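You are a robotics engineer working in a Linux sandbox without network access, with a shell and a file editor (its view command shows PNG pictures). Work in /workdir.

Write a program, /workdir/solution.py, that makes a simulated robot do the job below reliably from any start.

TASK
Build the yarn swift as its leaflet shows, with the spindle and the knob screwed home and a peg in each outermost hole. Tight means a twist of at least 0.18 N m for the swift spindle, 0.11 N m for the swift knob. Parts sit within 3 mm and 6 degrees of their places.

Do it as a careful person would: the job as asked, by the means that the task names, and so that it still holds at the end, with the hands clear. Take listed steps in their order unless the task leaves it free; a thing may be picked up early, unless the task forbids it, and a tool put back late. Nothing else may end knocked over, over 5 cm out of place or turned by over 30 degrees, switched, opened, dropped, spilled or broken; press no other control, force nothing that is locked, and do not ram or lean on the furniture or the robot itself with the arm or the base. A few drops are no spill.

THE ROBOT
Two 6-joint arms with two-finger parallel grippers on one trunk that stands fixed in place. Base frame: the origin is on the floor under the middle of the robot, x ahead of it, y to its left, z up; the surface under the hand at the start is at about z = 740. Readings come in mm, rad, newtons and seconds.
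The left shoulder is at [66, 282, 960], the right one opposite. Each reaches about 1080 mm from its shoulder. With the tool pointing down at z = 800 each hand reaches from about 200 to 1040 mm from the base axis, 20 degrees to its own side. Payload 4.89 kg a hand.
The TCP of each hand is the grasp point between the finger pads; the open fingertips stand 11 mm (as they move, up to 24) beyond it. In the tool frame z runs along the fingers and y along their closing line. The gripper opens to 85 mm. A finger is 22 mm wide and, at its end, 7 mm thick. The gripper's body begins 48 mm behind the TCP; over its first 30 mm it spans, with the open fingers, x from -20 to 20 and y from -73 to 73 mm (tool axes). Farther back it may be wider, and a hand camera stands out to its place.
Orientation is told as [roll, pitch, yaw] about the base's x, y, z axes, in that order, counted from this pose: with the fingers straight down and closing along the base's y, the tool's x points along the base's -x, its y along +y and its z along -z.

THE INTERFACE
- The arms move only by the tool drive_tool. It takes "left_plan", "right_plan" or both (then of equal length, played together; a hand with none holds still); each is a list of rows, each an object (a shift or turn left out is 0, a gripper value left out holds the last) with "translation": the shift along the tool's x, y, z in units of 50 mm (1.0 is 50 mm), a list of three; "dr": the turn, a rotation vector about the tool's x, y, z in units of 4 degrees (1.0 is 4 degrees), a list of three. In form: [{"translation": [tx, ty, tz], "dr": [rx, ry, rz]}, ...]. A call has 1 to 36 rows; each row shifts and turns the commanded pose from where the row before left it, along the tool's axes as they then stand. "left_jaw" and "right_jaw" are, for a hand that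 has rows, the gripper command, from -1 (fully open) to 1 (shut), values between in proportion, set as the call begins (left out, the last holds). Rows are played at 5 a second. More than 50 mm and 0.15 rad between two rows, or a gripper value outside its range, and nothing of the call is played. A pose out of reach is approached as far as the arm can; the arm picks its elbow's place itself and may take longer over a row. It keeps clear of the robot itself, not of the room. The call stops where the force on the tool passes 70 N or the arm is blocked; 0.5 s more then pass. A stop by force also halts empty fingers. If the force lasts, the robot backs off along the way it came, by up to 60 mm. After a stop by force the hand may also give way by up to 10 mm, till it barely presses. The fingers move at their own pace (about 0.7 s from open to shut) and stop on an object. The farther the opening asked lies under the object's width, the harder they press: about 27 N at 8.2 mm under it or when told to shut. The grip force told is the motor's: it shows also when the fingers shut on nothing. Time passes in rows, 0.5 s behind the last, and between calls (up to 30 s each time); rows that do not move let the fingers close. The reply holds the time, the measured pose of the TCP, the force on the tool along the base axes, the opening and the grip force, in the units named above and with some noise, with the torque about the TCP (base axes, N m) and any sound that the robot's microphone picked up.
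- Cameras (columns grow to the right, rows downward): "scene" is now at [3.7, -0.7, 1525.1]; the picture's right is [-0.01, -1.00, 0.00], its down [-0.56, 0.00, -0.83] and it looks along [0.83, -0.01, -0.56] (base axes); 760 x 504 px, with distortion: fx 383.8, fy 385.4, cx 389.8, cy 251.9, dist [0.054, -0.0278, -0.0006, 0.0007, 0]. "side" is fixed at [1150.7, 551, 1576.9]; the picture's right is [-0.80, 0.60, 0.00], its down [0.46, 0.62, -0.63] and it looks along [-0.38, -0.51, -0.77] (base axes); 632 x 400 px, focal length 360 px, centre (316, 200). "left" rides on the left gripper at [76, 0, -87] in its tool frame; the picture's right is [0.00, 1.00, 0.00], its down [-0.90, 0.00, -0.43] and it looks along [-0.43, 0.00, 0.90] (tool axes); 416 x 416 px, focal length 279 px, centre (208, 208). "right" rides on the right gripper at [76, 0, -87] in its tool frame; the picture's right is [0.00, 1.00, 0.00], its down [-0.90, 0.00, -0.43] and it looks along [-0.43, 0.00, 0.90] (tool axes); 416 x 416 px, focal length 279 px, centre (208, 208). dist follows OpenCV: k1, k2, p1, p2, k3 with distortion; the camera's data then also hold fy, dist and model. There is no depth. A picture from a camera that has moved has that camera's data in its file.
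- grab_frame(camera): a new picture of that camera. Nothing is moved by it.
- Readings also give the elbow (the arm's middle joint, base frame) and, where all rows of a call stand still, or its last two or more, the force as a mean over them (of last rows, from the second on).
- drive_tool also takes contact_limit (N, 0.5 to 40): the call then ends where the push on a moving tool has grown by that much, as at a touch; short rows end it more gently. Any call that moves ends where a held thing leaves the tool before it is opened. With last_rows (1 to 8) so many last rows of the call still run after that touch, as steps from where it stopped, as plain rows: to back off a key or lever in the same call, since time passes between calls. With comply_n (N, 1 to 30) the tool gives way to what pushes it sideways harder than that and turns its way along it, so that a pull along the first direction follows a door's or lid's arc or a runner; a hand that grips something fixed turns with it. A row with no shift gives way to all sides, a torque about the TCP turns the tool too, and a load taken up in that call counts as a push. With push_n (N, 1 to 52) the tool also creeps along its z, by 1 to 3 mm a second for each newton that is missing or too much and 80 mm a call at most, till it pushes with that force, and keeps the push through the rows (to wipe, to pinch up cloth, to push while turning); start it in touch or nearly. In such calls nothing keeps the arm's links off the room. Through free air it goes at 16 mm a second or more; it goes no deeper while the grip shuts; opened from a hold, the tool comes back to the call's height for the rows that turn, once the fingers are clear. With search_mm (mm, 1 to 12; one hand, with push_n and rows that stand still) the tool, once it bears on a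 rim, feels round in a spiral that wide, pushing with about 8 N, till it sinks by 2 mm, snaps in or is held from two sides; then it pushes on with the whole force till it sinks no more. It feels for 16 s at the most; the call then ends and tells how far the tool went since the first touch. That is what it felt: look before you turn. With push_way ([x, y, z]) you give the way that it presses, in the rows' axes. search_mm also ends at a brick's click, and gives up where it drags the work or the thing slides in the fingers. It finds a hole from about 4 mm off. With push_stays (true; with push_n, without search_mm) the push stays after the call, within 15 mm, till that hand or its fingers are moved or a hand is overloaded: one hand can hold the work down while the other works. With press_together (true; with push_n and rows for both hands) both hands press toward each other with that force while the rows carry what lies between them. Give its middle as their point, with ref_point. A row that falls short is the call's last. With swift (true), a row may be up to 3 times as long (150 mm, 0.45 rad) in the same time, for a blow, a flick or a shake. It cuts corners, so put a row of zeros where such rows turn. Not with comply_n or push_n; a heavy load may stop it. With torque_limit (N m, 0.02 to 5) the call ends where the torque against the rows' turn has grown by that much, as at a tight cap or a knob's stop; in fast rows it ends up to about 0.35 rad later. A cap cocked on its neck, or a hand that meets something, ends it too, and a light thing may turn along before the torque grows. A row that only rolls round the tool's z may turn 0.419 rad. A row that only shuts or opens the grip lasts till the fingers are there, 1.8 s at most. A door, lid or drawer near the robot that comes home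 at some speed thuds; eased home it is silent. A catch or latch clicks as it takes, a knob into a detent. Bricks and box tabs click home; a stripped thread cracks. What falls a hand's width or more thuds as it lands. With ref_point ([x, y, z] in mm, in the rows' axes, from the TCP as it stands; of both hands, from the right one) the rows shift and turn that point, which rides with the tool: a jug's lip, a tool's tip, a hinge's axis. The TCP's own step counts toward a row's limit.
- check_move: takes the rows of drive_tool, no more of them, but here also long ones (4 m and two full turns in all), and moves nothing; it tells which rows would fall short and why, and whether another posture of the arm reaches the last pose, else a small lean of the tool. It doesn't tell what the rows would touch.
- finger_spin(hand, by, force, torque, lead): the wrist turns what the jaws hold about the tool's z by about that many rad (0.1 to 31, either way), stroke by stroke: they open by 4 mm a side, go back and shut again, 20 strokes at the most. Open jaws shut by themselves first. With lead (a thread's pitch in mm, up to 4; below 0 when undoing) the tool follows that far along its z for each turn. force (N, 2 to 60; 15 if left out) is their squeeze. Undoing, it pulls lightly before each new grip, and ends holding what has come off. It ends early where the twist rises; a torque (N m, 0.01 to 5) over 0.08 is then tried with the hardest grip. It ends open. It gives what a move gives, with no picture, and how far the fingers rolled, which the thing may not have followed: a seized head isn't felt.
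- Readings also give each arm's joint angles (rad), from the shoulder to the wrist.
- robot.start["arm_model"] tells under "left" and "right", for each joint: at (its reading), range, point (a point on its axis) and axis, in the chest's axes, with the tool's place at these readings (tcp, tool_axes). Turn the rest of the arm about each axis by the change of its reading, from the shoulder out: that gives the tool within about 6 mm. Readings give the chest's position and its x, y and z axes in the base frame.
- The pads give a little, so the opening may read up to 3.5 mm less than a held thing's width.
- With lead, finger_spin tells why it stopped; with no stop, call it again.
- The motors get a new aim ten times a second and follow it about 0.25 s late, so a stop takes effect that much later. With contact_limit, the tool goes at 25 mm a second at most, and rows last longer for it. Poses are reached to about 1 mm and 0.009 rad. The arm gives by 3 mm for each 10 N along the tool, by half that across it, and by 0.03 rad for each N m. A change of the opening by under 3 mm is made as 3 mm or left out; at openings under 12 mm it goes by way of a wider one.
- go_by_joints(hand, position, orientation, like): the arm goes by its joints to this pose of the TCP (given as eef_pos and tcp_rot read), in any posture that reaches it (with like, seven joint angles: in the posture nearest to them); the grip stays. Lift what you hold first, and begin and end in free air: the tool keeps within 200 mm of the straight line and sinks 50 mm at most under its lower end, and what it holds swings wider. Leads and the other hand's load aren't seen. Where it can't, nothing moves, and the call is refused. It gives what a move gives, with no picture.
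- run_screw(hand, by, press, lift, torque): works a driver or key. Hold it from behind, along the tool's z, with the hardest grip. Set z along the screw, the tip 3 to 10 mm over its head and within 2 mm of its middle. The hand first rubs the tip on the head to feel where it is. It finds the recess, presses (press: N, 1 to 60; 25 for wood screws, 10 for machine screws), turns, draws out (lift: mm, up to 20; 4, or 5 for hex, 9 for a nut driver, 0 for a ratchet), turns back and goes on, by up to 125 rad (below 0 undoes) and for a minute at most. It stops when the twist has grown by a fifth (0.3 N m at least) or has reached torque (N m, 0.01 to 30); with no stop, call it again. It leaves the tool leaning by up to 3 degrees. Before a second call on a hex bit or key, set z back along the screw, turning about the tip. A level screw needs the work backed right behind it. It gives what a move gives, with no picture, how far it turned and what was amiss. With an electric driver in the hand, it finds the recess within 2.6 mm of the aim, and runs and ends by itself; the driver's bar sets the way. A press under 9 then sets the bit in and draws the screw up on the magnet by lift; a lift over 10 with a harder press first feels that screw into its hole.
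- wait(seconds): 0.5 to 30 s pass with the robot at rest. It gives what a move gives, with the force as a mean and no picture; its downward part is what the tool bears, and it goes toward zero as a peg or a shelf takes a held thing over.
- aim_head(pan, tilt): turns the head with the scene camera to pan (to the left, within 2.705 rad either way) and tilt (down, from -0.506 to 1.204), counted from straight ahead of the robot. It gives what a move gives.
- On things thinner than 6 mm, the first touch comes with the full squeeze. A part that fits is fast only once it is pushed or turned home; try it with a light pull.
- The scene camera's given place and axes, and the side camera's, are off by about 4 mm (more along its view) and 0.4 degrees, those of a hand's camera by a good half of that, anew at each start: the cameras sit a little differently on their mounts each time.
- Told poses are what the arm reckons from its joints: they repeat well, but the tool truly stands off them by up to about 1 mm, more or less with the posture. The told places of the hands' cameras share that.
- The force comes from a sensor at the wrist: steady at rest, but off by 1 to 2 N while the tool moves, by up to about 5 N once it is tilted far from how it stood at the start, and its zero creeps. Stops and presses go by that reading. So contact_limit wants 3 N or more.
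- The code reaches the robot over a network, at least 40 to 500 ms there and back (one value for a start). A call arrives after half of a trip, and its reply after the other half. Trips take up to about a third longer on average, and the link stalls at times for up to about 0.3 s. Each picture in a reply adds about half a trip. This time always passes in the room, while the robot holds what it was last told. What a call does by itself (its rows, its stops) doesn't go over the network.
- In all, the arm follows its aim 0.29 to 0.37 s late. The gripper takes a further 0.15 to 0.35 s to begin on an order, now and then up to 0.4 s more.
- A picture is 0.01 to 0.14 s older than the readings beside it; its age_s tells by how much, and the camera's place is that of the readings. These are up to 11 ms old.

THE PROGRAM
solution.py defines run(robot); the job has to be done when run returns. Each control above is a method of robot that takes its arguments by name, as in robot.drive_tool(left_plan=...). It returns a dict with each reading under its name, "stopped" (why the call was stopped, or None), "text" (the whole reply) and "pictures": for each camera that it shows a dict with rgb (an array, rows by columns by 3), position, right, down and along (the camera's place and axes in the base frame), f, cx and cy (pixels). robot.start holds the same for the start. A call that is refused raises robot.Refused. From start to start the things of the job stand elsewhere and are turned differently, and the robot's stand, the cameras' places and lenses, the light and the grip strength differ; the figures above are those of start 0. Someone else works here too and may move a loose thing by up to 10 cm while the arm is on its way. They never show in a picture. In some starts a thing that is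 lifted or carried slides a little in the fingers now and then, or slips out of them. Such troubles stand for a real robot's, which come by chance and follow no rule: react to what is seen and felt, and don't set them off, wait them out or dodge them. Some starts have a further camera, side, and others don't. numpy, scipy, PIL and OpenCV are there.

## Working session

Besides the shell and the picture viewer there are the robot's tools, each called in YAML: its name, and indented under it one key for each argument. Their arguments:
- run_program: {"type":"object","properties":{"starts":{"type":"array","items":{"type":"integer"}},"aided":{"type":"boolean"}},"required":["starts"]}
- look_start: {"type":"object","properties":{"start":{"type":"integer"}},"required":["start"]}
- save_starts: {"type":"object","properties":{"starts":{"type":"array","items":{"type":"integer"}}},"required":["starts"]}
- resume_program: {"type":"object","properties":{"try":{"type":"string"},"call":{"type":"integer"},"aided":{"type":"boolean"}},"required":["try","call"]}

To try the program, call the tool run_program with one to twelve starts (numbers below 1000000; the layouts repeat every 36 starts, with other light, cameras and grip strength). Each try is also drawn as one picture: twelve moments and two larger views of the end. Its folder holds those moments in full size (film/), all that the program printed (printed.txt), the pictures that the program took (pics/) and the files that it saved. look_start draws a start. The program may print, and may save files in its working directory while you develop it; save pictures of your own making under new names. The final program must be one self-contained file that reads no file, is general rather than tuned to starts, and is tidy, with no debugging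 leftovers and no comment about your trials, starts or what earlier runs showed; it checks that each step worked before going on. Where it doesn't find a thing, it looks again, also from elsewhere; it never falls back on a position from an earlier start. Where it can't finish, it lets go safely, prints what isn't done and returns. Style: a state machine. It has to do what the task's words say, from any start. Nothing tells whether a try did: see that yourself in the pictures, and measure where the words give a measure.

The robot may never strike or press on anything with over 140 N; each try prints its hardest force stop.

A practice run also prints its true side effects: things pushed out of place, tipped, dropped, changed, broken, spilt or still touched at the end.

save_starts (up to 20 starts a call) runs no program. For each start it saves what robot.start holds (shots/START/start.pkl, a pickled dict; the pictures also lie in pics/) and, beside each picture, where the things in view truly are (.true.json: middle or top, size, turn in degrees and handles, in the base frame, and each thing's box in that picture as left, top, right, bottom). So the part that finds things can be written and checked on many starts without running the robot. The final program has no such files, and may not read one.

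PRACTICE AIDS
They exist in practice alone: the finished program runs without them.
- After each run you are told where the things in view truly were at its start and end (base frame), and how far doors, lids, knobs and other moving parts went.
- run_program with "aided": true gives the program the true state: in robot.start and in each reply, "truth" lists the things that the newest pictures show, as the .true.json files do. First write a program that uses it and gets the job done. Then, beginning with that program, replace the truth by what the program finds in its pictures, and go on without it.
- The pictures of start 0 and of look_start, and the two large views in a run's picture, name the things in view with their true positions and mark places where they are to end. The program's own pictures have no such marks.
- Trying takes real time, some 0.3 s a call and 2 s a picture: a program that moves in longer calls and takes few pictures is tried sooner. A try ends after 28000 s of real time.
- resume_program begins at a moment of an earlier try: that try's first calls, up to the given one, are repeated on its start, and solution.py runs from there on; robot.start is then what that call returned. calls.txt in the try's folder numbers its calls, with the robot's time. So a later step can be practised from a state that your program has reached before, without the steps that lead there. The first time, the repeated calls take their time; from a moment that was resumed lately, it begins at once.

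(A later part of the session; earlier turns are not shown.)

```bash
cd /workdir; cat src/g_skills.py
```

```text
# --------------------------------------------------------------------------
# Skills: looking, picking, placing and screwing
# --------------------------------------------------------------------------

NUDGES = np.vstack([np.zeros((2, 3)), ring(1.2, 0, 5), ring(2.2, 0, 7)])  # tried in turn where a part does not go in
# A light push (N) and the shifts, along and across the carrier, under which a part finds its way off a rim.
NOTCH_SWAY = 3, ((0, 0), (1, 0), (1, 1), (0, 1), (-1, 1), (-1, 0), (-1, -1), (0, -1), (1, -1), (1, 0), (0, 0), (0, 0))
PEG_SWAY = 5, tuple((along, 0) for along in (0, 1, 2, 2, 1, 0, -1, -2, -2, -1, 0, 0))
SLIDES = (0, 0), (5, 0), (10, 0), (0, 12), (0, -12), (3, 25), (3, -25)  # in the fingers: mm down, degrees round
ARM_SWINGS = np.array([0] + [way * angle for angle in (3, 6, 9, 13, 18, 24, 31, 38) for way in (1, -1)]) * DEG


@dataclass
class Seat:
    """A part's place on the part that carries it, or on the board if there is none.

    Coming down, the part meets its hole or notch at the height entry and is let go at the height drop.
    Should it come down on the rim, which may sink by give, the hand feels round for the hole; a carrier too
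    loose for that has a sway.
    """
    carrier: Part
    offset: np.ndarray
    entry: float = 0.0
    drop: float = 0.0
    give: float = 0.0
    sway: tuple = None

    @property
    def pose(self):
        return self.carrier.pose @ self.offset if self.carrier else self.offset

    def goals(self, shape):
        return goals_at(shape, [(moved(self.pose, UP * self.drop), 0.0)])


class Worker:
    def __init__(self, robot):
        self.robot, self.scene = robot, Scene()
        self.hands = [Hand(robot, "left", 1), Hand(robot, "right", -1)]
        self.planner = Planner(self.scene, self.hands)
        self.pressing = None  # the hand that holds the feet down
        self.variants = itertools.cycle((0, 1, -1))  # each survey looks from elsewhere than the last

    # Moving

    def park(self, hand):
        if not hand.is_parked:
            self.go(hand, hand.rest)

    def go(self, hand, end, gap=None):
        """Takes the hand through free air. The fingers open on the way if there is room, else at its end."""
        gap = hand.gap if gap is None else gap
        opens_late = gap > hand.gap + 1 and self.planner.room(hand, hand.tool, gap) < 12
        for on_the_way in [hand.gap] if opens_late else [gap, min(gap, hand.gap)]:
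            route = self.planner.path(hand, end, on_the_way)
            if route:
                break
        else:
            raise Setback(f"there is no clear way for the {hand.name} hand")
        hand.drive(*route, step=25 if hand.held else 45, gap=on_the_way if abs(on_the_way - hand.gap) > 1 else None)
        if norm(hand.tool[:3, 3] - end[:3, 3]) > 2:
            hand.drive(end)
        if norm(hand.tool[:3, 3] - end[:3, 3]) > 5:
            raise Setback(f"the {hand.name} hand fell short")
        if gap > on_the_way + 1:
            hand.set_gap(gap)

    def travel(self, hand, end, gap=None):
        other = self.planner.other(hand)
        if other is not self.pressing and not other.held:
            self.park(other)
        self.go(hand, end, gap)

    # Looking

    def picture(self, hand):
        reply = self.robot.grab_frame(camera=hand.name)
        return View(reply["pictures"][hand.name], hand.camera, self.scene.board, hand)

    def pictures_from(self, hand, tools):
        views = []
        for tool in tools:
            self.travel(hand, tool, None if hand.held else WIDEST)
            views.append(self.picture(hand))
        return views

    def look_at(self, part, count=2):
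        """Close pictures of a part, by the hand that sees it best."""
        distance = 250 if part.shape.is_bar else 215 if part.shape is PEG else 190
        if part.shape.is_bar:
            points = carry(part.pose, grid((-0.5, 0, 0.5), (-0.5, 0.5), [0]) * part.shape.size)
        else:
            points = carry(part.pose, part.shape.surface[::len(part.shape.surface) // 12])
        points += (part.position + 2 * UP) - points.mean(0)
        options = [(*self.planner.viewpoints(hand, points, distance, count, [part], -0.2 * part.shape.is_bar), hand)
                   for hand in self.hands]
        cost, tools, hand = min(options, key=lambda option: option[0] + 0.7 * option[2].is_parked)
        if not np.isfinite(cost):
            raise Setback(f"the {part.name} lies where the hands cannot look at it", part)
        return self.pictures_from(hand, tools)

    def overview(self, hand, variant=0):
        """Pictures from above of the hand's half of the board; each variant looks from elsewhere."""
        tools = []
        for x, y in ((-110, 330), (90, 330), (90, 110), (-110, 110)):
            point = self.scene.board.position + [x, y * hand.side, 0]
            for lean in range(15 * (x > 0), 50, 8):
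                rotation = turn(LEFT * -lean * DEG) @ turn(UP * variant * 1.1 * hand.side) @ TOOL_DOWN
                eye = CAMERA_MOUNT[:3, 3] + (400 - 20 * variant) * CAMERA_MOUNT[:3, :3] @ unit([0, -0.22, 1])
                tool = pose(point - rotation @ eye, rotation)
                if Posture(hand.side, tool).reachable and self.planner.room(hand, tool, WIDEST) > 20:
                    tools.append(tool)
                    break
        return self.pictures_from(hand, tools)

    def calibrate(self, hand, views):
        """Learns how the hand's camera really sits, from a bar seen from five sides."""
        scene = self.scene
        for shape in (ARM, CROSS_FOOT)[::hand.side]:
            target = Part("bar", shape)
            if search(target, views, [], scene.board) > 0.7 and abs(target.axis[2]) > 0.99:
                break
        else:
            raise Setback("no bar lies flat for checking the camera")
        target.pose = rested(target, scene.board)
        tools = []
        for azimuth, back, height in ((-100, 30, 165), (-50, 90, 215), (0, 30, 165), (50, 90, 215), (100, 30, 165)):
            options = [pose(target.position + [-back - more, 0, height], turn(UP * azimuth * DEG) @ TOOL_DOWN)
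                       for more in (0, 40, 80)]
            tools += [tool for tool in options if Posture(hand.side, tool).reachable][:1]
        if fit([target], self.pictures_from(hand, tools), (), RESTING, (10, 8, 5, 3, 2, 2), hand.camera) < 0.7:
            hand.camera.correction = np.eye(4)
            raise Setback(f"the {hand.name} camera could not be checked")

    def find_missing(self, views):
        """Looks for the parts whose places are not known: on the board, on other things, and in their seats."""
        scene = self.scene
        for part in scene.loose():
            finds = []
            for lift in (0, 20, 45, 70) if part.pose is None else ():
                finds.append((search(part, views, scene.things(scene.leaflet), scene.board, lift), part.pose))
                if finds[-1][0] > 0.72:
                    break
            if finds:
                part.pose = max(finds, key=first)[1]
            if part.pose is None and part.seat and part.seat.carrier in scene.built:
                height = self.height_in_seat(part, part.seat, best_views(views, part.seat.pose[:3, 3]))
                part.pose = None if height is None else moved(part.seat.pose, UP * height)

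    def survey(self, views=None):
        """Brings the whole scene up to date."""
        scene = self.scene
        for variant in itertools.islice(self.variants, 3):
            views = views or [view for hand in self.hands for view in self.overview(hand, variant)]
            if scene.built and self.refit_swift(views) < GOOD_FIT:
                self.find_swift(views)
            for part in scene.loose():
                if part.pose is not None and self.refit(part, best_views(views, part.position)) < GOOD_FIT:
                    part.pose = None
            if scene.holder.pose is not None:
                self.refit(scene.holder, best_views(views, scene.holder.position))
            self.find_missing(views)
            missing = [part for part in scene.parts if part.pose is None]
            if not missing:
                return views
            views = None
        raise Setback(f"the {missing[0].name} is nowhere to be seen")

    def others(self, *parts):
        scene = self.scene
        return scene.things(scene.leaflet, scene.board, *parts, *(hand.held for hand in self.hands))

    def refit(self, part, views, *without):
        """Fits a part that should lie as it did, within a few mm of where it is believed to be."""
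        return fit([part], views, self.others(part, *without), (3, 3, *RESTING[2:5], 0.05), (8, 5, 3, 2))

    def refit_swift(self, views):
        """Fits what is built: the feet with what is fast on them, then the arms, which turn freely."""
        foot, built = self.scene.foot, self.scene.built
        turning = [part for part in built if part.shape in (ARM, PEG)]
        fast, fits = [part for part in built if part not in turning], []
        level = UP * (rested(foot, self.scene.board)[2, 3] - foot.position[2])
        for shift, reaches, least, doubt in ((2, (5, 3, 2), 40, 0.0), (15, (16, 10, 5, 3, 2), 80, 0.08)):
            trial = [Part(part.name, part.shape, moved(part.pose, level)) for part in fast]
            leeway = (shift, shift, 0.2, *RESTING[3:5], shift / 60)
            score = fit(trial, views, self.others(*built) + turning, leeway, reaches, least=least)
            fits.append((score - doubt, trial))
            if fits[-1][0] > 0.75:
                break
        score, trial = max(fits, key=first)
        if score > GOOD_FIT - 0.1:
            for part in turning:
                part.pose = moved(part.pose, trial[0].position - foot.position)
            for part, fitted in zip(fast, trial):
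                part.pose = fitted.pose
        poses, trials = [part.pose for part in turning], []
        for angle in ARM_SWINGS if turning else ():
            for part, at in zip(turning, poses):
                part.pose = turned(at, turn(UP * angle), foot.position)
            trials.append((fit(turning, views, self.others(), (0.005, 0.005, *RESTING[2:])),
                           [part.pose for part in turning]))
            if trials[-1][0] > 0.65:
                break
        for part, at in zip(turning, max(trials + [(GOOD_FIT - 0.1, poses)], key=first)[1]):
            part.pose = at
        return score

    def find_swift(self, views):
        """Looks for what is built, should it have been moved as a whole."""
        scene, trials = self.scene, []
        poses, cells = [part.pose for part in scene.built], work_area(scene.board)
        for shape, height in ((SWIFT_FOOT, 18), (ARM, 72)):
            known = [part for part in scene.loose() if part.pose is not None]
            image = colour_map(views, shape.colour, cells, [BOARD_TOP + height], known)
            for x, y, yaw in peaks(image, cells, *shape.size[:2], np.arange(0, np.pi, 3 * DEG), 3):
                change = turned(np.eye(4), turn(UP * wrap(yaw - bearing(poses[0][:3, 0]), np.pi / 2)), poses[0][:3, 3])
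                for part, at in zip(scene.built, poses):
                    part.pose = moved(change @ at, [x - poses[0][0, 3], y - poses[0][1, 3], 0])
                trials.append((self.refit_swift(views), [part.pose for part in scene.built]))
        score, found = max(trials, key=first, default=(0.0, poses))
        for part, at in zip(scene.built, found if score > GOOD_FIT else poses):
            part.pose = at

    def locate(self, part):
        """Finds out from close by how a loose part lies."""
        scene = self.scene
        for _ in range(4):
            if part.pose is None:
                self.survey()
            views, before = self.look_at(part, 3 if part.shape in (SPINDLE, KNOB) else 2), part.pose
            lift = max(carry(before, part.shape.surface)[:, 2].min() - ground(scene.board, part.position), 0)
            yaw = bearing(part.lengthwise)
            for _ in range(3):
                spot = part.middle
                score = recognise(part, views, self.others(part), scene.board, spot, yaw, lift)
                if norm((part.middle - spot)[:2]) < 4:
                    break
            if score > GOOD_FIT + 0.1 and norm(part.position - before[:3, 3]) < 20:
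                part.misses.clear()
                return
            if score < GOOD_FIT + 0.1:
                part.misses.append(before[:3, 3])
                search(part, views, self.others(part), scene.board)
        raise Setback(f"the {part.name} could not be made out", part)

    def height_in_seat(self, part, seat, views):
        """How far above its seat the part is seen to sit, or None if it is not there or is askew."""
        trials = []
        for height in (0, seat.entry / 2, seat.entry):
            trial = Part(part.name, part.shape, moved(seat.pose, UP * height))
            trials.append((fit([trial], views, self.others(part), (2, 2, 5, 0.04, 0.04, 0.04), (6, 4, 3, 2)), trial))
        score, best = max(trials, key=first)
        error = best.position - seat.pose[:3, 3]
        askew = angle_between(best.axis, seat.pose[:3, 2]) > (2.5 if part.shape.is_bar else 8) * DEG
        centred = norm(error[:2]) < (5 if part.shape in (SPINDLE, PEG) else 2.5)
        seen = score > (FAINT_FIT if part.shape is SPINDLE else GOOD_FIT)
        return error[2] if seen and centred and not askew else None

    # Picking and placing

    def grasp(self, move):
        """Checks once more that the part is there, and shuts the fingers on it."""
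        hand, part, grip = move.hand, move.part, move.grip
        self.planner.tried.append((hand, part.pose @ inverse(grip.at)))
        self.travel(hand, backed(part.pose @ inverse(grip.at), APPROACH), move.opening)
        seen, views = Part(part.name, part.shape, part.pose), [self.picture(hand)]
        score = fit([seen], views, self.others(part), (0.4, 0.4, 0.4, 1e-5, 1e-5, 0.02), (8, 5, 3, 2))
        rival = farther_along(part, views, self.others(part))[0]
        if score < max(GOOD_FIT - 0.1, rival - 0.08) or norm(seen.position - part.position) > 5:
            raise Setback(f"the {part.name} is not where it was")
        part.pose = moved(seen.pose, UP * (part.position[2] - seen.position[2]))
        tool = part.pose @ inverse(grip.at)
        hand.drive(backed(tool, 30))
        if hand.drive(tool, step=4, contact_limit=6) and norm(hand.tool[:3, 3] - tool[:3, 3]) > 2:
            hand.drive(backed(tool, APPROACH), step=15)
            raise Setback(f"the fingers met something on their way to the {part.name}")
        hand.set_gap(0)
        if not -3.5 < hand.gap - grip.width < 2.5:
            hand.set_gap(move.opening)
            hand.drive(backed(tool, APPROACH), step=15)
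            raise Setback(f"the fingers did not get the {part.name} right")
        held, hand.origin = inverse(hand.tool) @ part.pose, part.pose
        held[1, 3] = grip.at[1, 3]
        hand.take(part, pose(held[:3, 3], grip.at[:3, :3]))

    def pick(self, move):
        self.grasp(move)
        self.lift(move.hand)

    def shove(self, part):
        """Pushes a part that cannot be gripped where it lies into the open; tells whether there was a way."""
        plan = None if self.scene.in_holder(part) else self.planner.shove(part)
        if plan:
            hand, tool, shift = plan
            self.planner.tried.append((hand, tool))
            self.travel(hand, backed(tool, APPROACH), 0.0)
            hand.drive(backed(tool, 20), step=4, contact_limit=6)
            hand.drive(tool, step=2, contact_limit=4)
            if norm(hand.tool[:3, 3] - tool[:3, 3]) < 3:
                hand.drive(moved(hand.aim, shift), step=4, contact_limit=8)
                part.pose = moved(part.pose, (hand.tool - tool)[:3, 3] * [1, 1, 0] - 3 * unit(shift))
                hand.drive(moved(hand.aim, -3 * unit(shift)))
            self.withdraw(hand, APPROACH)
        return bool(plan)

    def turn_over(self, give, take):
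        self.pick(give)
        self.travel(give.hand, give.goal @ inverse(give.hand.grip))
        self.refit_grip(give.hand, self.picture(give.hand))
        self.grasp(take)
        self.release(give.hand)
        self.put_down(take.hand, take.goal)

    def lift(self, hand):
        """Raises the held part to where it can be carried, and off the spindle if it is on it."""
        part, spindle = hand.held, self.scene.spindle
        rise = CARRY_HEIGHT
        if spindle in self.scene.built and norm((part.position - spindle.position)[:2]) < 25:
            rise = max(spindle.position[2] + 60 - carry(part.pose, part.shape.surface)[:, 2].min(), 10)
        hand.drive(moved(hand.aim, UP * rise), step=10)

    def refit_grip(self, hand, view):
        """Sees how the held part sits, which may have slid along the pads or swung; returns how well it fits."""
        part, believed, closing = hand.held, hand.held.pose, hand.tool[:3, 1]

        def fitted(guess, leeway, frame):
            part.pose = guess
            return fit([part], [view], (), leeway, frame=frame), part.pose

        leeway = (1.5, 0.6, 0.4, 0.005, 0.015, 0.005) if part.shape.is_bar else (0.5, 0.6, 0.4, 0.005, 0.008, 0.005)
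        score, at = fitted(hand.tool @ hand.taken, leeway, hand.tool[:3, :3] @ hand.level)
        at = at if score > GOOD_FIT - 0.1 else believed
        pads = backed(hand.tool, 5 - fingertip(hand.gap))[:3, 3]
        slid = [fitted(moved(turned(believed, turn(closing * angle * DEG), pads), -UP * slide),
                       (2.5, 0.7, 4, 0.005, 0.08, 0.005), axes(UP, np.cross(closing, UP)))
                for slide, angle in (SLIDES if score < 0.8 else ())]
        better, other = max(slid, key=first, default=(0.0, at))
        doubt = 0.16 if part.shape.is_bar else 0.25  # a round part looks much the same anywhere along the line of sight
        if better > max(score + doubt, GOOD_FIT + 0.1):
            at, hand.taken = other, inverse(hand.tool) @ other
        hand.grip, part.pose = inverse(hand.tool) @ at, at
        return max(score, better)

    def sight(self, hand, seat, hover):
        """Pictures of the seat from beside it, where the held part does not hide it, and from over it."""
        mouth = seat.pose[:3, 3] + UP * (seat.entry + hand.held.shape.surface[:, 2].min())

        def off_view(tool):
            x, y, z = carry(inverse(tool @ CAMERA_MOUNT), mouth[None])[0]
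            return abs(abs(x / z) - 0.22) + abs(y / z + 0.3)

        asides = sorted((moved(hover, shift) for shift in ring(62, 10, 12)), key=off_view)
        asides = (tool for tool in asides if Posture(hand.side, tool).reachable and self.planner.is_clear(hand, tool))
        return self.pictures_from(hand, [*itertools.islice(asides, 1), hover])

    def refit_seat(self, part, seat, views):
        """Where the part's seat is now. The arms dip under a peg, so its hole is taken from its arm alone."""
        score = self.refit_swift(views)
        if part.shape is not PEG:
            if score < GOOD_FIT - 0.1:
                raise Setback("the swift is not where it was")
            return seat.pose
        arm = Part("arm", ARM, seat.carrier.pose)
        if fit([arm], views, self.others(seat.carrier), (1.5, 1.5, 1, 0.003, 0.02, 0.02)) < GOOD_FIT - 0.15:
            raise Setback("the arm is not where it was")
        return arm.pose @ seat.offset

    def aim_at(self, hand, at):
        """Brings the held part to a pose, its lower end as exactly as the arm's steps allow."""
        hand.drive(at @ inverse(hand.grip), step=10)
        end = np.array([[0, 0, hand.held.shape.surface[:, 2].min()]])
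        for _ in range(2):
            error = (carry(at, end) - carry(hand.held.pose, end))[0] * [1, 1, 0]
            if np.abs(error).max() > 0.55:
                hand.drive(moved(hand.aim, np.round(error)))

    def lower(self, hand, height, step):
        """Goes straight down till the held part is at this height or touches; tells whether it touched."""
        way = hand.held.position[2] - height
        return way > 0.5 and hand.drive(moved(hand.aim, -UP * way), step=step, contact_limit=4)

    def come_down(self, hand, seat, level):
        """Lowers the held part from just over its seat, whose height is level; tells whether it went in."""
        part, bottom = hand.held, level + (seat.drop - 1 if seat.drop else -4)
        home = level + seat.drop + min((seat.entry - seat.give - seat.drop) / 2, 3)
        if not self.lower(hand, level + max(seat.entry - 6, seat.drop - 1), 1.0):
            self.lower(hand, bottom, 2.0)
        if part.position[2] > home and seat.sway:
            force, shifts = seat.sway
            hand.press_down(force, shifts @ seat.carrier.pose[:3, :2].T)
            if part.position[2] < level - 4:
                hand.drive(moved(hand.aim, UP * (level - 3 - part.position[2])), step=3)
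        elif part.position[2] > home:
            touch = part.position[2]
            hand.press_down(8, np.zeros((6, 3)))
            if home < part.position[2] < touch - 3:
                self.lower(hand, bottom, 2.0)
            if part.position[2] > home:
                hand.press_down(8, np.zeros((1, 3)), search_mm=4)
        return part.position[2] < home

    def set_in(self, hand, seat, goal):
        """Brings the held part down into its seat, turned as in goal. A try that fails may shift the seat."""
        part = hand.held
        twist = pose(rotation=seat.pose[:3, :3].T @ goal[:3, :3])
        for nudge in NUDGES if seat.sway else NUDGES[:3]:
            hover = moved(seat.pose @ twist, UP * max(seat.entry + 22, CARRY_HEIGHT)) @ inverse(hand.grip)
            views = self.sight(hand, seat, hover)
            held_as_believed = self.refit_grip(hand, views[-1]) > max(GOOD_FIT, farther_along(part, views[-1:], ())[0])
            at = self.refit_seat(part, seat, views) @ twist
            tool = moved(at, UP * (seat.drop + 2)) @ inverse(hand.grip)
            if not Posture(hand.side, tool).reachable or self.planner.room(hand, tool, hand.gap, part) < -2:
                raise Setback(f"the {part.name} has shifted too far in the fingers")
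            self.aim_at(hand, moved(at, UP * (seat.entry + 4) + nudge))
            if self.come_down(hand, seat, at[2, 3]):
                return
            hand.drive(moved(hand.aim, UP * (at[2, 3] + seat.entry + 8 - part.position[2])), step=8)
            if not held_as_believed:
                break
        raise Setback(f"the {part.name} does not go into its place")

    def release(self, hand):
        part, width = hand.held, hand.gap
        inside = fingertip(width) - carry(hand.grip, part.shape.surface[::3])[:, 2].min()
        hand.let_go(width + 10)
        self.withdraw(hand, min(max(inside + 10, 25), 75))

    def withdraw(self, hand, distance):
        hand.drive(backed(hand.aim, distance), step=15)

    def put_down(self, hand, goal):
        part = hand.held
        self.travel(hand, moved(goal, UP * CARRY_HEIGHT) @ inverse(hand.grip))
        self.refit_grip(hand, self.picture(hand))
        into_holder = self.scene.in_holder(Part(part.name, part.shape, goal))
        for nudge in NUDGES:
            self.aim_at(hand, moved(goal, UP * (19 if into_holder else 9) + nudge))
            self.lower(hand, goal[2, 3] - 8, 1.5)
            if not into_holder or part.position[2] < goal[2, 3] + 5:
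                break
            hand.drive(moved(hand.aim, UP * 7), step=8)
        self.release(hand)
        part.pose = goal

    # Screwing

    def press_feet(self, hand, tool):
        above = moved(tool, 4 * UP)
        self.planner.tried.append((hand, tool))
        self.travel(hand, backed(above, 70), 0.0)
        self.pressing = hand
        hand.drive(backed(above, 20), step=15)
        too_early = hand.drive(above, step=4, contact_limit=5)
        if too_early or not hand.drive(moved(tool, -6 * UP), step=1.5, contact_limit=4):
            raise Setback("the fingers did not come down on the foot")
        hand.press_down(15, np.zeros((8, 3)), push_stays=True)

    def free_feet(self):
        hand, self.pressing = self.pressing, None
        if hand:
            hand.drive(moved(hand.aim, 5 * UP), backed(moved(hand.aim, 5 * UP), 70), step=15)
            self.park(hand)

    def screw(self, part, depth, lead, torque, undo=False):
        """One hand holds the feet while the other turns the part down; tells whether it came tight.

        The fingertips reach depth below the part's middle.
        """
        scene, width = self.scene, part.shape.band[2]

        def place():
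            return np.append(scene.foot.position[:2], part.position[2] - depth + fingertip(width))

        options = []
        for hand in self.hands:
            tool = with_roll(hand.side, place(), -UP, 0.0)
            cost, press = self.planner.hold(self.planner.other(hand), tool)
            options.append((cost + Posture(hand.side, backed(tool, APPROACH)).strain(), hand, tool, press))
        cost, hand, tool, press = min(options, key=first)
        if not np.isfinite(cost):
            raise Setback(f"there is no room to hold the feet and turn the {part.name}")
        self.press_feet(self.planner.other(hand), press)
        self.travel(hand, backed(tool, 65), width + 16)
        self.refit_swift([self.picture(hand)])
        tool = pose(place(), tool[:3, :3])
        hand.drive(backed(tool, 35))
        if hand.drive(tool, step=4, contact_limit=6):
            self.withdraw(hand, 65)
            raise Setback(f"the fingers met something on their way to the {part.name}")
        if undo:
            hand.spin(-4 * np.pi, -lead, 0.5)
        tight = any(hand.spin(by, lead, torque) for by in (28, 20, 14))
        self.withdraw(hand, 75)
        self.free_feet()
        return tight
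```

```bash
cd /workdir; grep -n grab_frame runs/038_start374/calls.txt | awk -F: '{print NR-1, $2}' | sed -n 38,62p; ls runs/038_start374/pics | sed -n 1,12p; ls runs/038_start374/pics | grep png | sed -n 40,66p
```

```text
37 105 228.3 s grab_frame
38 111 241.2 s grab_frame
39 113 243.4 s grab_frame
40 121 258.9 s grab_frame
41 123 263.8 s grab_frame
42 127 275.0 s grab_frame
43 129 277.2 s grab_frame
44 131 279.8 s grab_frame
45 133 282.0 s grab_frame
46 136 289.4 s grab_frame
47 138 291.6 s grab_frame
48 140 294.2 s grab_frame
49 142 296.4 s grab_frame
50 145 306.8 s grab_frame
51 147 309.1 s grab_frame
52 149 312.0 s grab_frame
53 151 314.3 s grab_frame
54 154 322.1 s grab_frame
55 156 324.3 s grab_frame
56 158 327.0 s grab_frame
57 160 329.2 s grab_frame
58 163 339.1 s grab_frame
59 165 341.6 s grab_frame
60 167 344.2 s grab_frame
61 169 346.4 s grab_frame
000_left.json
000_left.png
000_right.json
000_right.png
000_scene.json
000_scene.png
000_side.json
000_side.png
005_scene.json
005_scene.png
007_left.json
007_left.png
124_left.png
127_left.png
129_left.png
136_left.png
138_left.png
148_left.png
150_left.png
155_left.png
157_left.png
159_left.png
161_left.png
164_right.png
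167_right.png
169_right.png
171_right.png
175_left.png
177_left.png
179_left.png
181_left.png
184_right.png
187_right.png
189_right.png
191_right.png
194_left.png
197_left.png
199_left.png
201_left.png
```

```bash
cd /workdir; cat src/e_finding.py; cat src/h_job.py
```

```text
# --------------------------------------------------------------------------
# Finding things whose place is not known
# --------------------------------------------------------------------------

GOOD_FIT = 0.5
FAINT_FIT = 0.33  # what a part still reaches against a ground of its own colour


def ground(board, point):
    """The height of the board or the table at this point."""
    local = carry(inverse(board.pose), np.asarray(point, float)[None])[0]
    return BOARD_TOP if np.all(np.abs(local[:2]) < BOARD_SIZE[:2] / 2) else TABLE_TOP


def laid(shape, position, rotation, floor):
    """The pose of a shape that is turned like this and touches the floor."""
    lowest = min((body.corners @ rotation[2]).min() for body, _ in shape.bodies)
    return pose((position[0], position[1], floor - lowest), rotation)


def rested(part, board):
    """The nearest pose in which the part lies or stands squarely on the board, the table or the holder."""
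    rotation, floor = part.pose[:3, :3], ground(board, part.position)
    if part.shape.is_bar:
        upper = max((sign * rotation[:, i] for i in (1, 2) for sign in (1, -1)), key=lambda face: face[2])
    elif abs(part.axis[2]) > 0.7:
        upper, floor = part.axis * np.sign(part.axis[2]), floor + HOLDER_FLOOR * (part.shape is PEG)
    else:
        upper = UP - part.axis * part.axis[2]
    return laid(part.shape, part.position, swing(upper, UP) @ rotation, floor)


def silhouette(view, parts, colours):
    """The pixels that the parts' bodies of these colours cover, with a margin."""
    covered = np.zeros_like(view.clear)
    for part in parts:
        for body, colour in part.shape.bodies:
            pixels, depth = view.project(carry(part.pose, body.corners))
            if colour in colours and depth.min() > 10:
                cv2.fillConvexPoly(covered, cv2.convexHull(np.round(pixels).astype(np.int32)), 1)
    return cv2.dilate(covered, np.ones((5, 5), np.uint8)) > 0


def colour_map(views, colour, cells, heights, known):
    """How much the cells (rows, columns, 2) show this colour, but for the known parts that have it.

    A view does not count against a cell that a known part hides from it.
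    """
    total, count = np.zeros((2, *cells.shape[:2]), np.float32)
    alike = ("brown", "red") if colour in ("brown", "red") else (colour,)
    for view in views:
        parts = [part for part in known + [view.held] if part and part.shape is not BOARD]
        like = view.likeness(colour) * ~silhouette(view, parts, alike)
        weight = np.where(silhouette(view, parts, COLOURS), np.maximum(like, 0.15), np.float32(1))
        if colour == "pale":
            like = like - 2 * np.clip(0.7 - view.brightness / cv2.blur(view.brightness, (17, 17)), 0, 1)
        for height in heights:
            points = np.dstack([cells, np.full(cells.shape[:2], height)])
            seen, pixels = view.shows(points), view.project(points)[0]
            total += seen * sample(like * weight, pixels)
            count += seen * sample(weight, pixels)
    return total / (count + 0.3)


def stencil(length, width, yaw, cell, holes=()):
    """Weights that answer to a patch of this size with a border of another colour."""
    half = int(np.hypot(length, width) / 2 / cell) + 6
    x, y = np.mgrid[-half:half + 1, -half:half + 1] * cell
    along, across = x * np.cos(yaw) + y * np.sin(yaw), y * np.cos(yaw) - x * np.sin(yaw)
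    if length == width:
        excess = np.hypot(along, across) - width / 2
    else:
        excess = np.maximum(np.abs(along) - length / 2, np.abs(across) - width / 2)
    inside, border = excess < 0, (excess > 2 * cell) & (excess < 5.5 * cell)
    weights = inside / inside.sum() - (1.3 if length == width else 0.8) * border / border.sum()
    for place in holes:
        hole = np.hypot(along - place, across) < 3.5
        weights += 0.6 / len(holes) * (inside / inside.sum() - hole / hole.sum())
    return weights.astype(np.float32)


def peaks(image, cells, length, width, yaws, count, holes=()):
    """The places and turns at which such a patch shows best: [(x, y, yaw)]."""
    cell = cells[1, 0, 0] - cells[0, 0, 0]
    answers = np.array([cv2.filter2D(image, -1, stencil(length, width, yaw, cell, holes),
                                     borderType=cv2.BORDER_CONSTANT) for yaw in yaws])
    best, found = answers.max(0), []
    while len(found) < count and best.max() > 0.12:
        index = np.unravel_index(best.argmax(), best.shape)
        yaw = yaws[answers[(slice(None), *index)].argmax()]
        found.append((*cells[index], yaw))
        offset = (cells - cells[index]) @ turn(UP * yaw)[:2, :2]
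        best[(np.abs(offset[..., 0]) < 0.3 * length + 8) & (np.abs(offset[..., 1]) < 0.5 * width + 6)] = 0
    return found


def cells_within(low, high, cell):
    return np.stack(np.mgrid[low[0]:high[0]:cell, low[1]:high[1]:cell], -1)


def work_area(board):
    return cells_within(board.position - [280, 560, 0], board.position + [236, 560, 0], 2.0)


def best_views(views, point, count=4):
    """The nearest few of the views that show this point."""
    showing = [view for view in views if view.shows(point)]
    return sorted(showing, key=lambda view: norm(view.pose[:3, 3] - point))[:count]


def attitudes(shape, yaw):
    """The ways in which a shape may come to rest, as rotations."""
    def around(tilt, count):
        return [turn(UP * (yaw + 2 * np.pi * i / count)) @ turn(LEFT * tilt * DEG) for i in range(count)]

    if shape.is_bar:
        return [turn(UP * yaw) @ turn(AHEAD * roll * DEG) for roll in (0, 180, 25, -25, 155, -155, 90, -90)]
    if shape is WASHER:
        return around(0, 1) + around(25, 3) + around(90, 3)
    if shape is KNOB:
        return around(0, 1) + around(180, 1) + around(90, 8)
    if shape is SPINDLE:
        return around(0, 1) + around(90, 10) + around(45, 6)
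    return around(0, 1) + around(90, 2)


def sunk(part, others):
    """How deep the part would lie in the table or in these others; below 0 if it would touch nothing."""
    points = part.shape.surface
    if part.shape in (PEG, SPINDLE) and part.axis[2] > 0.95:
        pin = norm(points[:, :2]) < 4.5
        return max(-clearance(carry(part.pose, points[~pin]), 0.0, others, 12.0),
                   min(-clearance(carry(part.pose, points[pin]), 0.0, others, 12.0), 0))
    return -clearance(carry(part.pose, points), 0.0, others, 12.0)


def settle(part, views, others, board, score):
    """Lets the part rest squarely if it nearly does or if the pictures allow it; returns its fit."""
    flat = Part(part.name, part.shape, rested(part, board))
    tilt, drop = norm(turn_vector(flat.pose[:3, :3] @ part.pose[:3, :3].T)), abs(flat.position[2] - part.position[2])
    if tilt < 35 * DEG and drop < 7:
        flat_score = fit([flat], views, others, RESTING, (5, 3, 2))
        if flat_score > score - (0.2 if tilt < 6 * DEG and drop < 3.5 else 0.06) and sunk(flat, others + [board]) < 2.5:
            part.pose = flat.pose
            return max(score, flat_score + 0.02)
    return score


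def overhang(part, others):
    """How far the part's middle lies outside the points that would bear it."""
    points = carry(part.pose, part.shape.surface)
    room = clearance(points[:, None], 0.0, others, 12.0)
    bearing_points = points[room < max(room.min(), 0) + 3, :2].astype(np.float32)
    return max(-cv2.pointPolygonTest(cv2.convexHull(bearing_points), tuple(part.middle[:2]), True), 0)


def oddness(part, others):
    """How much a fit counts less because the part would hardly rest like this."""
    tilt = angle_between(part.axis, UP) / DEG
    restful = (0, 90) if part.shape in (PEG, SPINDLE) else (0, 90, 180)
    leaning = min(min(abs(tilt - rest) for rest in restful) / 25, 1)
    depth = sunk(part, others)
    toppling = min(overhang(part, others) / 8, 1) if leaning > 0.6 else 0
    on_edge = (part.shape is WASHER) * (1 - abs(part.axis[2])) ** 2
    within_another = np.mean(clearance(carry(part.pose, part.shape.surface[:, None] / 2), 0.0, others, 1.0) < -1) > 0.5
    return (0.06 * leaning + 0.1 * toppling + 0.2 * on_edge + 0.6 * within_another
            + 0.03 * max(depth - 3, 0) + 0.01 * max(-depth - 4, 0))


def farther_along(part, views, others):
    """The best fit (score, pose) of a long part shifted along itself, where its long edges fit just as well."""
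    here, finds = part.pose, [(0.0, part.pose)]
    if part.shape.is_bar or part.shape is PEG and abs(part.axis[2]) < 0.5:
        for way, shift in grid((1, -1), range(25, 101, 15)):
            part.pose = moved(here, way * shift * part.lengthwise)
            score = fit([part], views, others, RESTING, (12, 8, 4, 2))
            if norm(part.position - here[:3, 3]) > 12:
                finds.append((score, part.pose))
            part.pose = here
    return max(finds, key=first)


def recognise(part, views, others, board, spot, yaw, lift=0.0):
    """Tries each way of lying at a spot and gives the part the best; returns how well it fits."""
    others = [other for other in others if other is not part and other.pose is not None]
    solid, guesses = others + [board], [part.pose] * (part.pose is not None)
    for rotation in attitudes(part.shape, yaw):
        middle = np.array([*spot[:2], 0]) - rotation @ part.shape.middle
        guesses.append(laid(part.shape, middle, rotation, ground(board, middle) + lift))

    def rough(guess):
        trial = Part(part.name, part.shape, guess)
        return fit([trial], views, others, FREE, (10, 8, 4)) - oddness(trial, solid), trial.pose

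    def fine(guess):
        trial = Part(part.name, part.shape, guess)
        score = settle(trial, views, others, board, fit([trial], views, others, FREE, (6, 4, 3, 2)))
        return score - oddness(trial, solid), trial.pose

    finds = [fine(at) for _, at in sorted(map(rough, guesses), key=first, reverse=True)[:4]]
    score, part.pose = max(finds, key=first)
    if part.shape.radius > 30:
        finds += [fine(moved(part.pose, shift * part.lengthwise)) for shift in (-18, -8, 8, 18)]
        finds += [fine(farther_along(part, views, others)[1])] if score > FAINT_FIT else []
    score, part.pose = max(finds, key=first)
    if part.shape is WASHER and part.axis[2] < 0:
        part.pose = part.pose @ FLIP
    return score


def search(part, views, others, board, lift=0.0):
    """Looks for the part all over the board and round it; returns how well the best find fits."""
    shape = part.shape
    others = [other for other in others if other is not part and other.pose is not None]
    cells = work_area(board)
    yaws = np.arange(0, np.pi, 3 * DEG)
    if shape.is_bar:
        holes = sorted({middle[0] for middle, _, _ in shape.rims}) if shape is ARM else ()
        patches = [([shape.size[2]], *shape.size[:2], yaws, holes)]
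    elif shape is PEG:
        patches = [([35, 55, 75, 95], 13, 13, [0.0], ()), ([4], 95, 13, yaws[::3], ())]
    else:
        patches = [([min(shape.radius, 30) / 2], shape.band[2], shape.band[2], [0.0], ())]
    finds = [(0.0, None)]
    for heights, length, width, turns, holes in patches:
        heights = np.add(heights, BOARD_TOP + lift)
        image = colour_map(views, shape.colour, cells, heights, others)
        for x, y, yaw in peaks(image, cells, length, width, turns, 6, holes):
            trial = Part(part.name, shape)
            score = recognise(trial, best_views(views, np.array([x, y, heights.mean()])), others, board,
                              (x, y), yaw, lift + HOLDER_FLOOR * (len(heights) > 1))
            finds.append((score - 0.08 * sum(norm(trial.position - miss) < 30 for miss in part.misses), trial.pose))
            if max(score for score, _ in finds) > 0.75:
                break
    score, at = max(finds, key=first)
    part.pose = at if score > GOOD_FIT else None
    return score


def find_board(board, view):
    cells = cells_within((400, -900), (1300, 900), 5.0)
    image = colour_map([view], "green", cells, [BOARD_TOP], [])
    for x, y, yaw in peaks(image, cells, *BOARD_SIZE[:2], np.arange(-20, 21, 2) * DEG, 1):
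        board.pose = laid(BOARD, (x, y), turn(UP * yaw), TABLE_TOP)
        return fit([board], [view], (), RESTING, (10, 6, 3))
    return 0.0


def find_holder(holder, pegs, views, others):
    """The holder has the board's colour, so it is looked for under the row of pegs."""
    places = np.array([peg.position for peg in pegs])
    middle = places.mean(0)
    along = np.linalg.svd(places - middle)[2][0]
    trials = []
    for way in (along, -along):
        end = middle + way * ((places - middle) @ way).min()
        trial = Part(holder.name, HOLDER, laid(HOLDER, end + 50 * way, turn(UP * bearing(way)), BOARD_TOP))
        score = fit([trial], best_views(views, middle), others, (1, 1, *RESTING[2:5], 0.01), (3, 2))
        trials.append((score, trial.pose))
    holder.pose = max(trials, key=first)[1]


def tell_feet_apart(swift_foot, cross_foot, views, others):
    """The feet differ only by the insert in the notch of the swift foot."""
    def insert_shows(at):
        views_of_it = best_views(views, at[:3, 3])
        plain, insert = (fit([Part("foot", shape, at)], views_of_it, others, FIXED, (2,))
                         for shape in (CROSS_FOOT, SWIFT_FOOT))
        return (at[2, 2] > 0.5) * (1 + insert - plain)

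    if insert_shows(cross_foot.pose) > insert_shows(swift_foot.pose):
        swift_foot.pose, cross_foot.pose = cross_foot.pose, swift_foot.pose
# --------------------------------------------------------------------------
# The job, as a state machine
# --------------------------------------------------------------------------

class State(Enum):
    """The value of each state says what is still to do in it."""
    SURVEY = "find the parts"
    CHOOSE_SITE = "choose a place on the board"
    FOOT = "lay down the swift foot"
    CROSS_FOOT = "lay the cross foot into it"
    SPINDLE = "stand the spindle in the feet"
    TIGHTEN_SPINDLE = "screw the spindle home"
    LOWER_WASHER = "put on the lower washer"
    LOWER_ARM = "put on the lower arm"
    UPPER_ARM = "put on the upper arm"
    UPPER_WASHER = "put on the upper washer"
    KNOB = "start the knob on the spindle"
    TIGHTEN_KNOB = "screw the knob home"
    PEGS = "stand a peg in each outermost hole"
    INSPECT = "check the swift"
    DONE = "nothing"


MAX_SETBACKS = 7  # in one state
# Heights over the swift foot's middle: as the part stands on its thread, and screwed home.
SPINDLE_HEIGHTS, KNOB_HEIGHTS = (44.5, 38.5), (90.0, 83.0)
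SPINDLE_TORQUE, KNOB_TORQUE = 0.27, 0.17


class Job(Worker):
    def __init__(self, robot):
        super().__init__(robot)
        self.state_of = {}  # in which each built part was put in
        self.calibrated, self.cocked = [], False
        self.state, self.setbacks = State.SURVEY, Counter()

    def run(self):
        while self.state is not State.DONE:
            try:
                self.state = getattr(self, "do_" + self.state.name.lower())()
            except (Setback, self.robot.Refused) as setback:
< truncated lines 314-353 >
... swift foot does not lie flat in its place")
        self.record(foot)
        return State.CROSS_FOOT

    def do_cross_foot(self):
        scene = self.scene
        if norm(scene.foot.position - scene.site[:3, 3]) > 25:
            scene.built.clear()
            self.survey()
            return State.CHOOSE_SITE
        self.clear_site(scene.cross_foot)
        self.install(scene.cross_foot, Seat(scene.foot, CROSSWISE, entry=18, drop=3, sway=NOTCH_SWAY))
        return State.SPINDLE

    def do_spindle(self):
        self.install(self.scene.spindle, self.on_axis(SPINDLE_HEIGHTS[0], entry=9))
        return State.TIGHTEN_SPINDLE

    def do_tighten_spindle(self):
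        self.tighten(self.scene.spindle, SPINDLE_HEIGHTS, depth=24, lead=1.0, torque=SPINDLE_TORQUE)
        return State.LOWER_WASHER

    def do_lower_washer(self):
        self.install(self.nearest(self.scene.washers), self.on_axis(43, entry=44))
        return State.LOWER_ARM

    def do_lower_arm(self):
        arm = max(self.loose_of(self.scene.arms), key=lambda part: part.axis[2])
        self.install(arm, self.on_axis(55, entry=36))
        return State.UPPER_ARM

    def do_upper_arm(self):
        self.align_arms()
        lower = next(arm for arm in self.scene.arms if arm in self.scene.built)
        self.install(self.nearest(self.scene.arms), Seat(lower, CROSSWISE, entry=28, drop=3))
        return State.UPPER_WASHER

    def do_upper_washer(self):
        self.install(self.nearest(self.scene.washers), self.on_axis(67, entry=20))
        return State.KNOB

    def do_knob(self):
        self.align_arms()
        self.install(self.scene.knob, self.on_axis(KNOB_HEIGHTS[0], entry=4))
        return State.TIGHTEN_KNOB

    def do_tighten_knob(self):
        self.tighten(self.scene.knob, KNOB_HEIGHTS, depth=6, lead=1.25, torque=KNOB_TORQUE)
        return State.PEGS

    def do_pegs(self):
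        self.align_arms()
        self.install(*self.next_peg())
        if self.loose_of(self.scene.pegs):
            self.setbacks[State.PEGS] = 0
            return State.PEGS
        return State.INSPECT

    def do_inspect(self):
        self.refit_swift(self.look_at(self.scene.built[4], 3))
        self.align_arms()
        views = [view for hand in self.hands for view in self.overview(hand)]
        self.refit_swift(views)
        state = self.check_built(views)
        for hand in self.hands:
            self.park(hand)
        return state or State.DONE

    # What the states have in common

    def on_axis(self, height, entry):
        return Seat(self.scene.foot, pose(UP * height), entry)

    def loose_of(self, parts):
        return [part for part in parts if part not in self.scene.built]

    def nearest(self, parts):
        """Of these, the loose part that the growing swift would hem in first."""
        return min(self.loose_of(parts), key=self.scene.room_for_swift)

    def clear_site(self, but):
        for _ in range(8):
            if not self.scene.in_the_way(but):
                return
            part = self.scene.in_the_way(but)[0]
            self.locate(part)
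            self.put_aside(part)
        raise Setback("the place for the swift does not come clear")

    def record(self, part):
        self.scene.built.append(part)
        self.state_of[part] = self.state

    def next_peg(self):
        """The next peg and its hole. Opposite holes follow each other, to keep the arms level."""
        holes = [Seat(arm, face_up(arm.axis) @ pose((end * PEG_RADIUS, 0, 43.5)), entry=14, give=13, sway=PEG_SWAY)
                 for arm in self.scene.arms for end in (1, -1)]
        pegs = self.loose_of(self.scene.pegs)
        taken = [peg.position for peg in self.scene.pegs if peg not in pegs]
        holes = [hole for hole in holes if all(norm(hole.pose[:3, 3] - place) > 30 for place in taken)]
        for peg, hole in itertools.product(pegs, holes):
            if norm(peg.position - hole.pose[:3, 3]) < 20:
                return peg, hole
        holes = sorted(holes, key=lambda hole: sum(other.carrier is hole.carrier for other in holes))

        def effort(peg, hole):
            return min(sum(max(norm(place[:2] - [60, 420 * side]) - 800, 0) ** 2
                           for place in (peg.position, hole.pose[:3, 3])) for side in (1, -1))

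        return min(itertools.permutations(pegs), key=lambda order: sum(map(effort, order, holes)))[0], holes[0]

    def places_aside(self, part, upper):
        """Where the part may be put aside, with its axis as near to upper as it can rest: [(pose, cost)].

        A bar that lies on its side is put on its edge, so that it tips over the right way.
        """
        shape, flat = part.shape, face_up(upper)[:3, :3]
        if shape.is_bar:
            rolls = (0,) if abs(part.axis[2]) > abs(part.pose[2, 1]) else (48, -48)
            ways = [turn(UP * yaw * DEG) @ turn(AHEAD * roll * DEG) @ flat
                    for yaw in range(0, 180, 30) for roll in rolls]
        elif shape is WASHER or shape is KNOB and upper[2] > 0.7:
            ways = [np.eye(3)]
        else:
            ways = [turn(UP * yaw * DEG) @ turn(LEFT * np.pi / 2) for yaw in range(0, 360, 45)]
        return [place for way in ways for place in self.scene.free_places(part, way)]

    def direct_move(self, part, seat):
        """The move that brings the part into its seat, or None. The knob is turned at once, so it is held straight."""
        grips = [grip for grip in grips_on(part) if not (part.shape is KNOB and grip.lean)]
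        return self.planner.move(part, seat.goals(part.shape), seat.entry + 25, grips)

    def way_on(self, part, at, seat):
        """The cost of the next move towards the seat, were the part put aside at this pose."""
        here, part.pose = part.pose, at
        if part.shape is KNOB and at[2, 2] < 0.5:
            move = self.planner.move(part, goals_at(KNOB, self.places_aside(part, UP)), CARRY_HEIGHT, grips_on(part))
        else:
            move = self.direct_move(part, seat)
        part.pose = here
        return move.cost if move else 12.0

    def move_aside(self, part, seat):
        """The move that puts the part down at a free spot, or None; with a seat, so that the way on is easy."""
        on_side = part.shape.is_bar and abs(part.axis[2]) < abs(part.pose[2, 1])
        uppers = (UP, AHEAD) if part.shape is KNOB else [seat.pose[:3, 2] if seat and on_side else part.axis]
        for upper in uppers:
            places = self.places_aside(part, upper)
            if seat and not on_side:
                places = [(at, cost + self.way_on(part, at, seat)) for at, cost in places]
            for grips in (grips_on(part), end_grips(part)):
                move = self.planner.move(part, goals_at(part.shape, places), CARRY_HEIGHT, grips)
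                if move:
                    return move
        return None

    def put_aside(self, part, seat=None, depth=0):
        """Puts the part aside; or moves what keeps the fingers from it; or slides it to where they have room."""
        hindrance, room = self.planner.hindrance(part)
        move = self.move_aside(part, seat) if room > -1 or depth else None
        if move:
            self.pick(move)
            self.put_down(move.hand, move.goal)
        elif self.swing_arms_from(part):
            self.put_aside(part, seat, depth)
            self.align_arms()
        elif room < 30 and depth < 2:
            self.locate(hindrance)
            self.put_aside(hindrance, None, depth + 1)
        elif not self.shove(part):
            raise Setback(f"the fingers cannot get at the {part.name}")

    def fetch(self, part, seat):
        """Picks the part up by a grip that fits its seat, first moving whatever stands against that."""
        for attempt in range(5):
            self.locate(part)
            free = self.planner.hindrance(part)[1] > -1
            move = self.direct_move(part, seat) if free else None
            if move and move.cost < 6 + 4 * attempt:
                self.pick(move)
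                return move
            moves = None
            if free and part.shape.is_bar and part.axis @ seat.pose[:3, 2] < -0.7:
                moves = self.planner.handover(part, goals_at(part.shape, self.places_aside(part, seat.pose[:3, 2])))
            if moves:
                self.turn_over(*moves)
            else:
                self.put_aside(part, seat)
        raise Setback(f"no grip was found for the {part.name}")

    def install(self, part, seat):
        """Brings a part into its seat, unless it is there already, and sees that it sits."""
        part.seat = seat
        if norm(part.position - seat.pose[:3, 3]) > 12 or not self.is_seated(part):
            move = self.fetch(part, seat)
            self.set_in(move.hand, seat, move.goal)
            if part.shape is KNOB:
                move.hand.spin(2 * np.pi, 1.25, KNOB_TORQUE)
                self.withdraw(move.hand, APPROACH)
            else:
                self.release(move.hand)
            if not self.is_seated(part):
                raise Setback(f"the {part.name} does not sit right", part)
        self.record(part)

    def is_seated(self, part):
        seat = part.seat
        before, part.pose = part.pose, seat.pose
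        views = self.look_at(part)
        self.refit_swift(views)
        height = self.height_in_seat(part, seat, views)
        threaded = part.shape in (KNOB, SPINDLE)
        seated = height is not None and (-9 if threaded else -4) < height < (2 if part.shape.is_bar else 3.5)
        part.pose = moved(seat.pose, UP * height * threaded) if seated else before
        return seated

    def tighten(self, part, heights, **thread):
        """Screws a part down till the twist is reached, and sees that it has gone all the way."""
        undo, self.cocked = self.cocked, False
        tight = self.screw(part, undo=undo, **thread)
        seat = self.on_axis(heights[1], entry=heights[0] - heights[1])
        views = self.look_at(part, 3)
        self.refit_swift(views)
        height = self.height_in_seat(part, seat, views)
        if height is None:
            raise Setback(f"the {part.name} does not stand straight")
        if height > 3 or not tight:
            part.pose, self.cocked = moved(seat.pose, UP * height), tight
            raise Setback(f"the {part.name} is not screwed home")
        part.pose, part.seat = seat.pose, seat

    def align_arms(self):
        """Turns the arms back over the feet where they have swung away."""
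        self.turn_arms(bearing(self.scene.foot.pose[:3, 0]), np.pi, 2 * DEG)

    def swing_arms_from(self, part):
        """Turns the arms so that a part near them lies midway between two; tells whether that was needed."""
        offset = part.position - self.scene.foot.position
        near = norm(offset) < 280 and any(arm in self.scene.built for arm in self.scene.arms)
        return near and self.turn_arms(bearing(offset) + np.pi / 4, np.pi / 2, 10 * DEG)

    def turn_arms(self, goal, period, tolerance):
        """Turns the built arms to a bearing, give or take a period; tells whether they had to be turned."""
        scene = self.scene
        arms = [part for part in scene.built if part.shape is ARM]
        for attempt in range(6):
            error = wrap(goal - bearing(arms[0].pose[:3, 0]), period)
            if abs(error) < tolerance:
                return attempt > 0
            change = turned(np.eye(4), turn(UP * np.clip(error, -0.5, 0.5)), arms[0].position)
            hand, tool = self.planner.turning(arms, change)
            self.travel(hand, backed(tool, APPROACH), 46.0)
            if hand.drive(tool, step=4, contact_limit=6):
                self.withdraw(hand, APPROACH)
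                raise Setback("the fingers met something on their way to the arm")
            hand.set_gap(24.0)
            hand.drive(*(turned(tool, turn(turn_vector(change[:3, :3]) * share), arms[0].position)
                         for share in (0.25, 0.5, 0.75, 1)), step=4)
            hand.set_gap(44.0)
            self.withdraw(hand, APPROACH)
            for part in scene.built:
                if part.shape in (ARM, PEG):
                    part.pose = change @ part.pose
            self.refit_swift(self.look_at(arms[0]))
        raise Setback("the arms do not stay where they are turned")

    def check_built(self, views):
        """Takes the parts that have left their seats off the list; returns the state that puts them back."""
        scene = self.scene
        for part in scene.built[:0:-1]:
            covered = part.shape is not PEG and part is not scene.built[-1]
            if covered or self.refit(Part(part.name, part.shape, part.pose), views, part) > GOOD_FIT:
                continue
            if not self.is_seated(part):
                scene.built.remove(part)
                part.pose = None
                self.survey()
                return self.check_built(views) or self.state_of[part]
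        return None

    # When things go wrong

    def make_safe(self):
        """Frees the feet, puts down whatever is held, and parks the hands."""
        self.free_feet()
        for hand in self.hands:
            if hand.held:
                self.lift(hand)
                part = hand.held
                goals = goals_at(part.shape, self.places_aside(part, part.axis) + [(hand.origin, 4.0)])
                cost, goal = self.planner.delivery(hand, part, Grip(hand.grip, hand.gap, 0, 0), goals, CARRY_HEIGHT, 0)
                if np.isfinite(cost):
                    self.put_down(hand, goal)
                else:
                    self.lower(hand, TABLE_TOP, 4.0)
                    self.release(hand)
            elif not hand.is_parked and hand.tool[2, 3] < 930:
                self.withdraw(hand, 30)
        for hand in self.hands:
            self.park(hand)

    def recover(self, setback):
        """Gets the hands clear and looks at everything afresh; tells whether to go on."""
        while True:
            print(f"Setback while trying to {self.state.value}: {setback}")
            self.setbacks[self.state] += 1
            if self.setbacks[self.state] > MAX_SETBACKS:
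                return False
            try:
                if getattr(setback, "part", None) in self.scene.loose():
                    setback.part.pose = None
                self.make_safe()
                if self.state is not State.SURVEY:
                    self.state = self.check_built(self.survey()) or self.state
                return True
            except (Setback, self.robot.Refused) as further:
                setback = further

    def give_up(self):
        try:
            self.make_safe()
        except (Setback, self.robot.Refused) as setback:
            print(f"The hands could not be parked: {setback}")
        states = list(State)
        print("Not done: " + "; ".join(state.value for state in states[states.index(self.state):-1]) + ".")


def run(robot):
    Job(robot).run()
```

```bash
cd /workdir; ls runs/038_start374/pics | grep png | sed -n 30,44p; python - <<'E'
from PIL import Image
import glob,os
fs=sorted(glob.glob('runs/038_start374/pics/*.png'))
names=['124_left','127_left','129_left','136_left','138_left','148_left','150_left','155_left']
ims=[Image.open(f'runs/038_start374/pics/{n}.png').convert('RGB') for n in names]
W=Image.new('RGB',(416*4,416*2))
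for i,im in enumerate(ims): W.paste(im,((i%4)*416,(i//4)*416))
W.save('view/m.png')
E
```

```text
082_right.png
084_right.png
088_left.png
095_left.png
098_left.png
105_left.png
107_left.png
117_left.png
120_left.png
122_left.png
124_left.png
127_left.png
129_left.png
136_left.png
138_left.png
```

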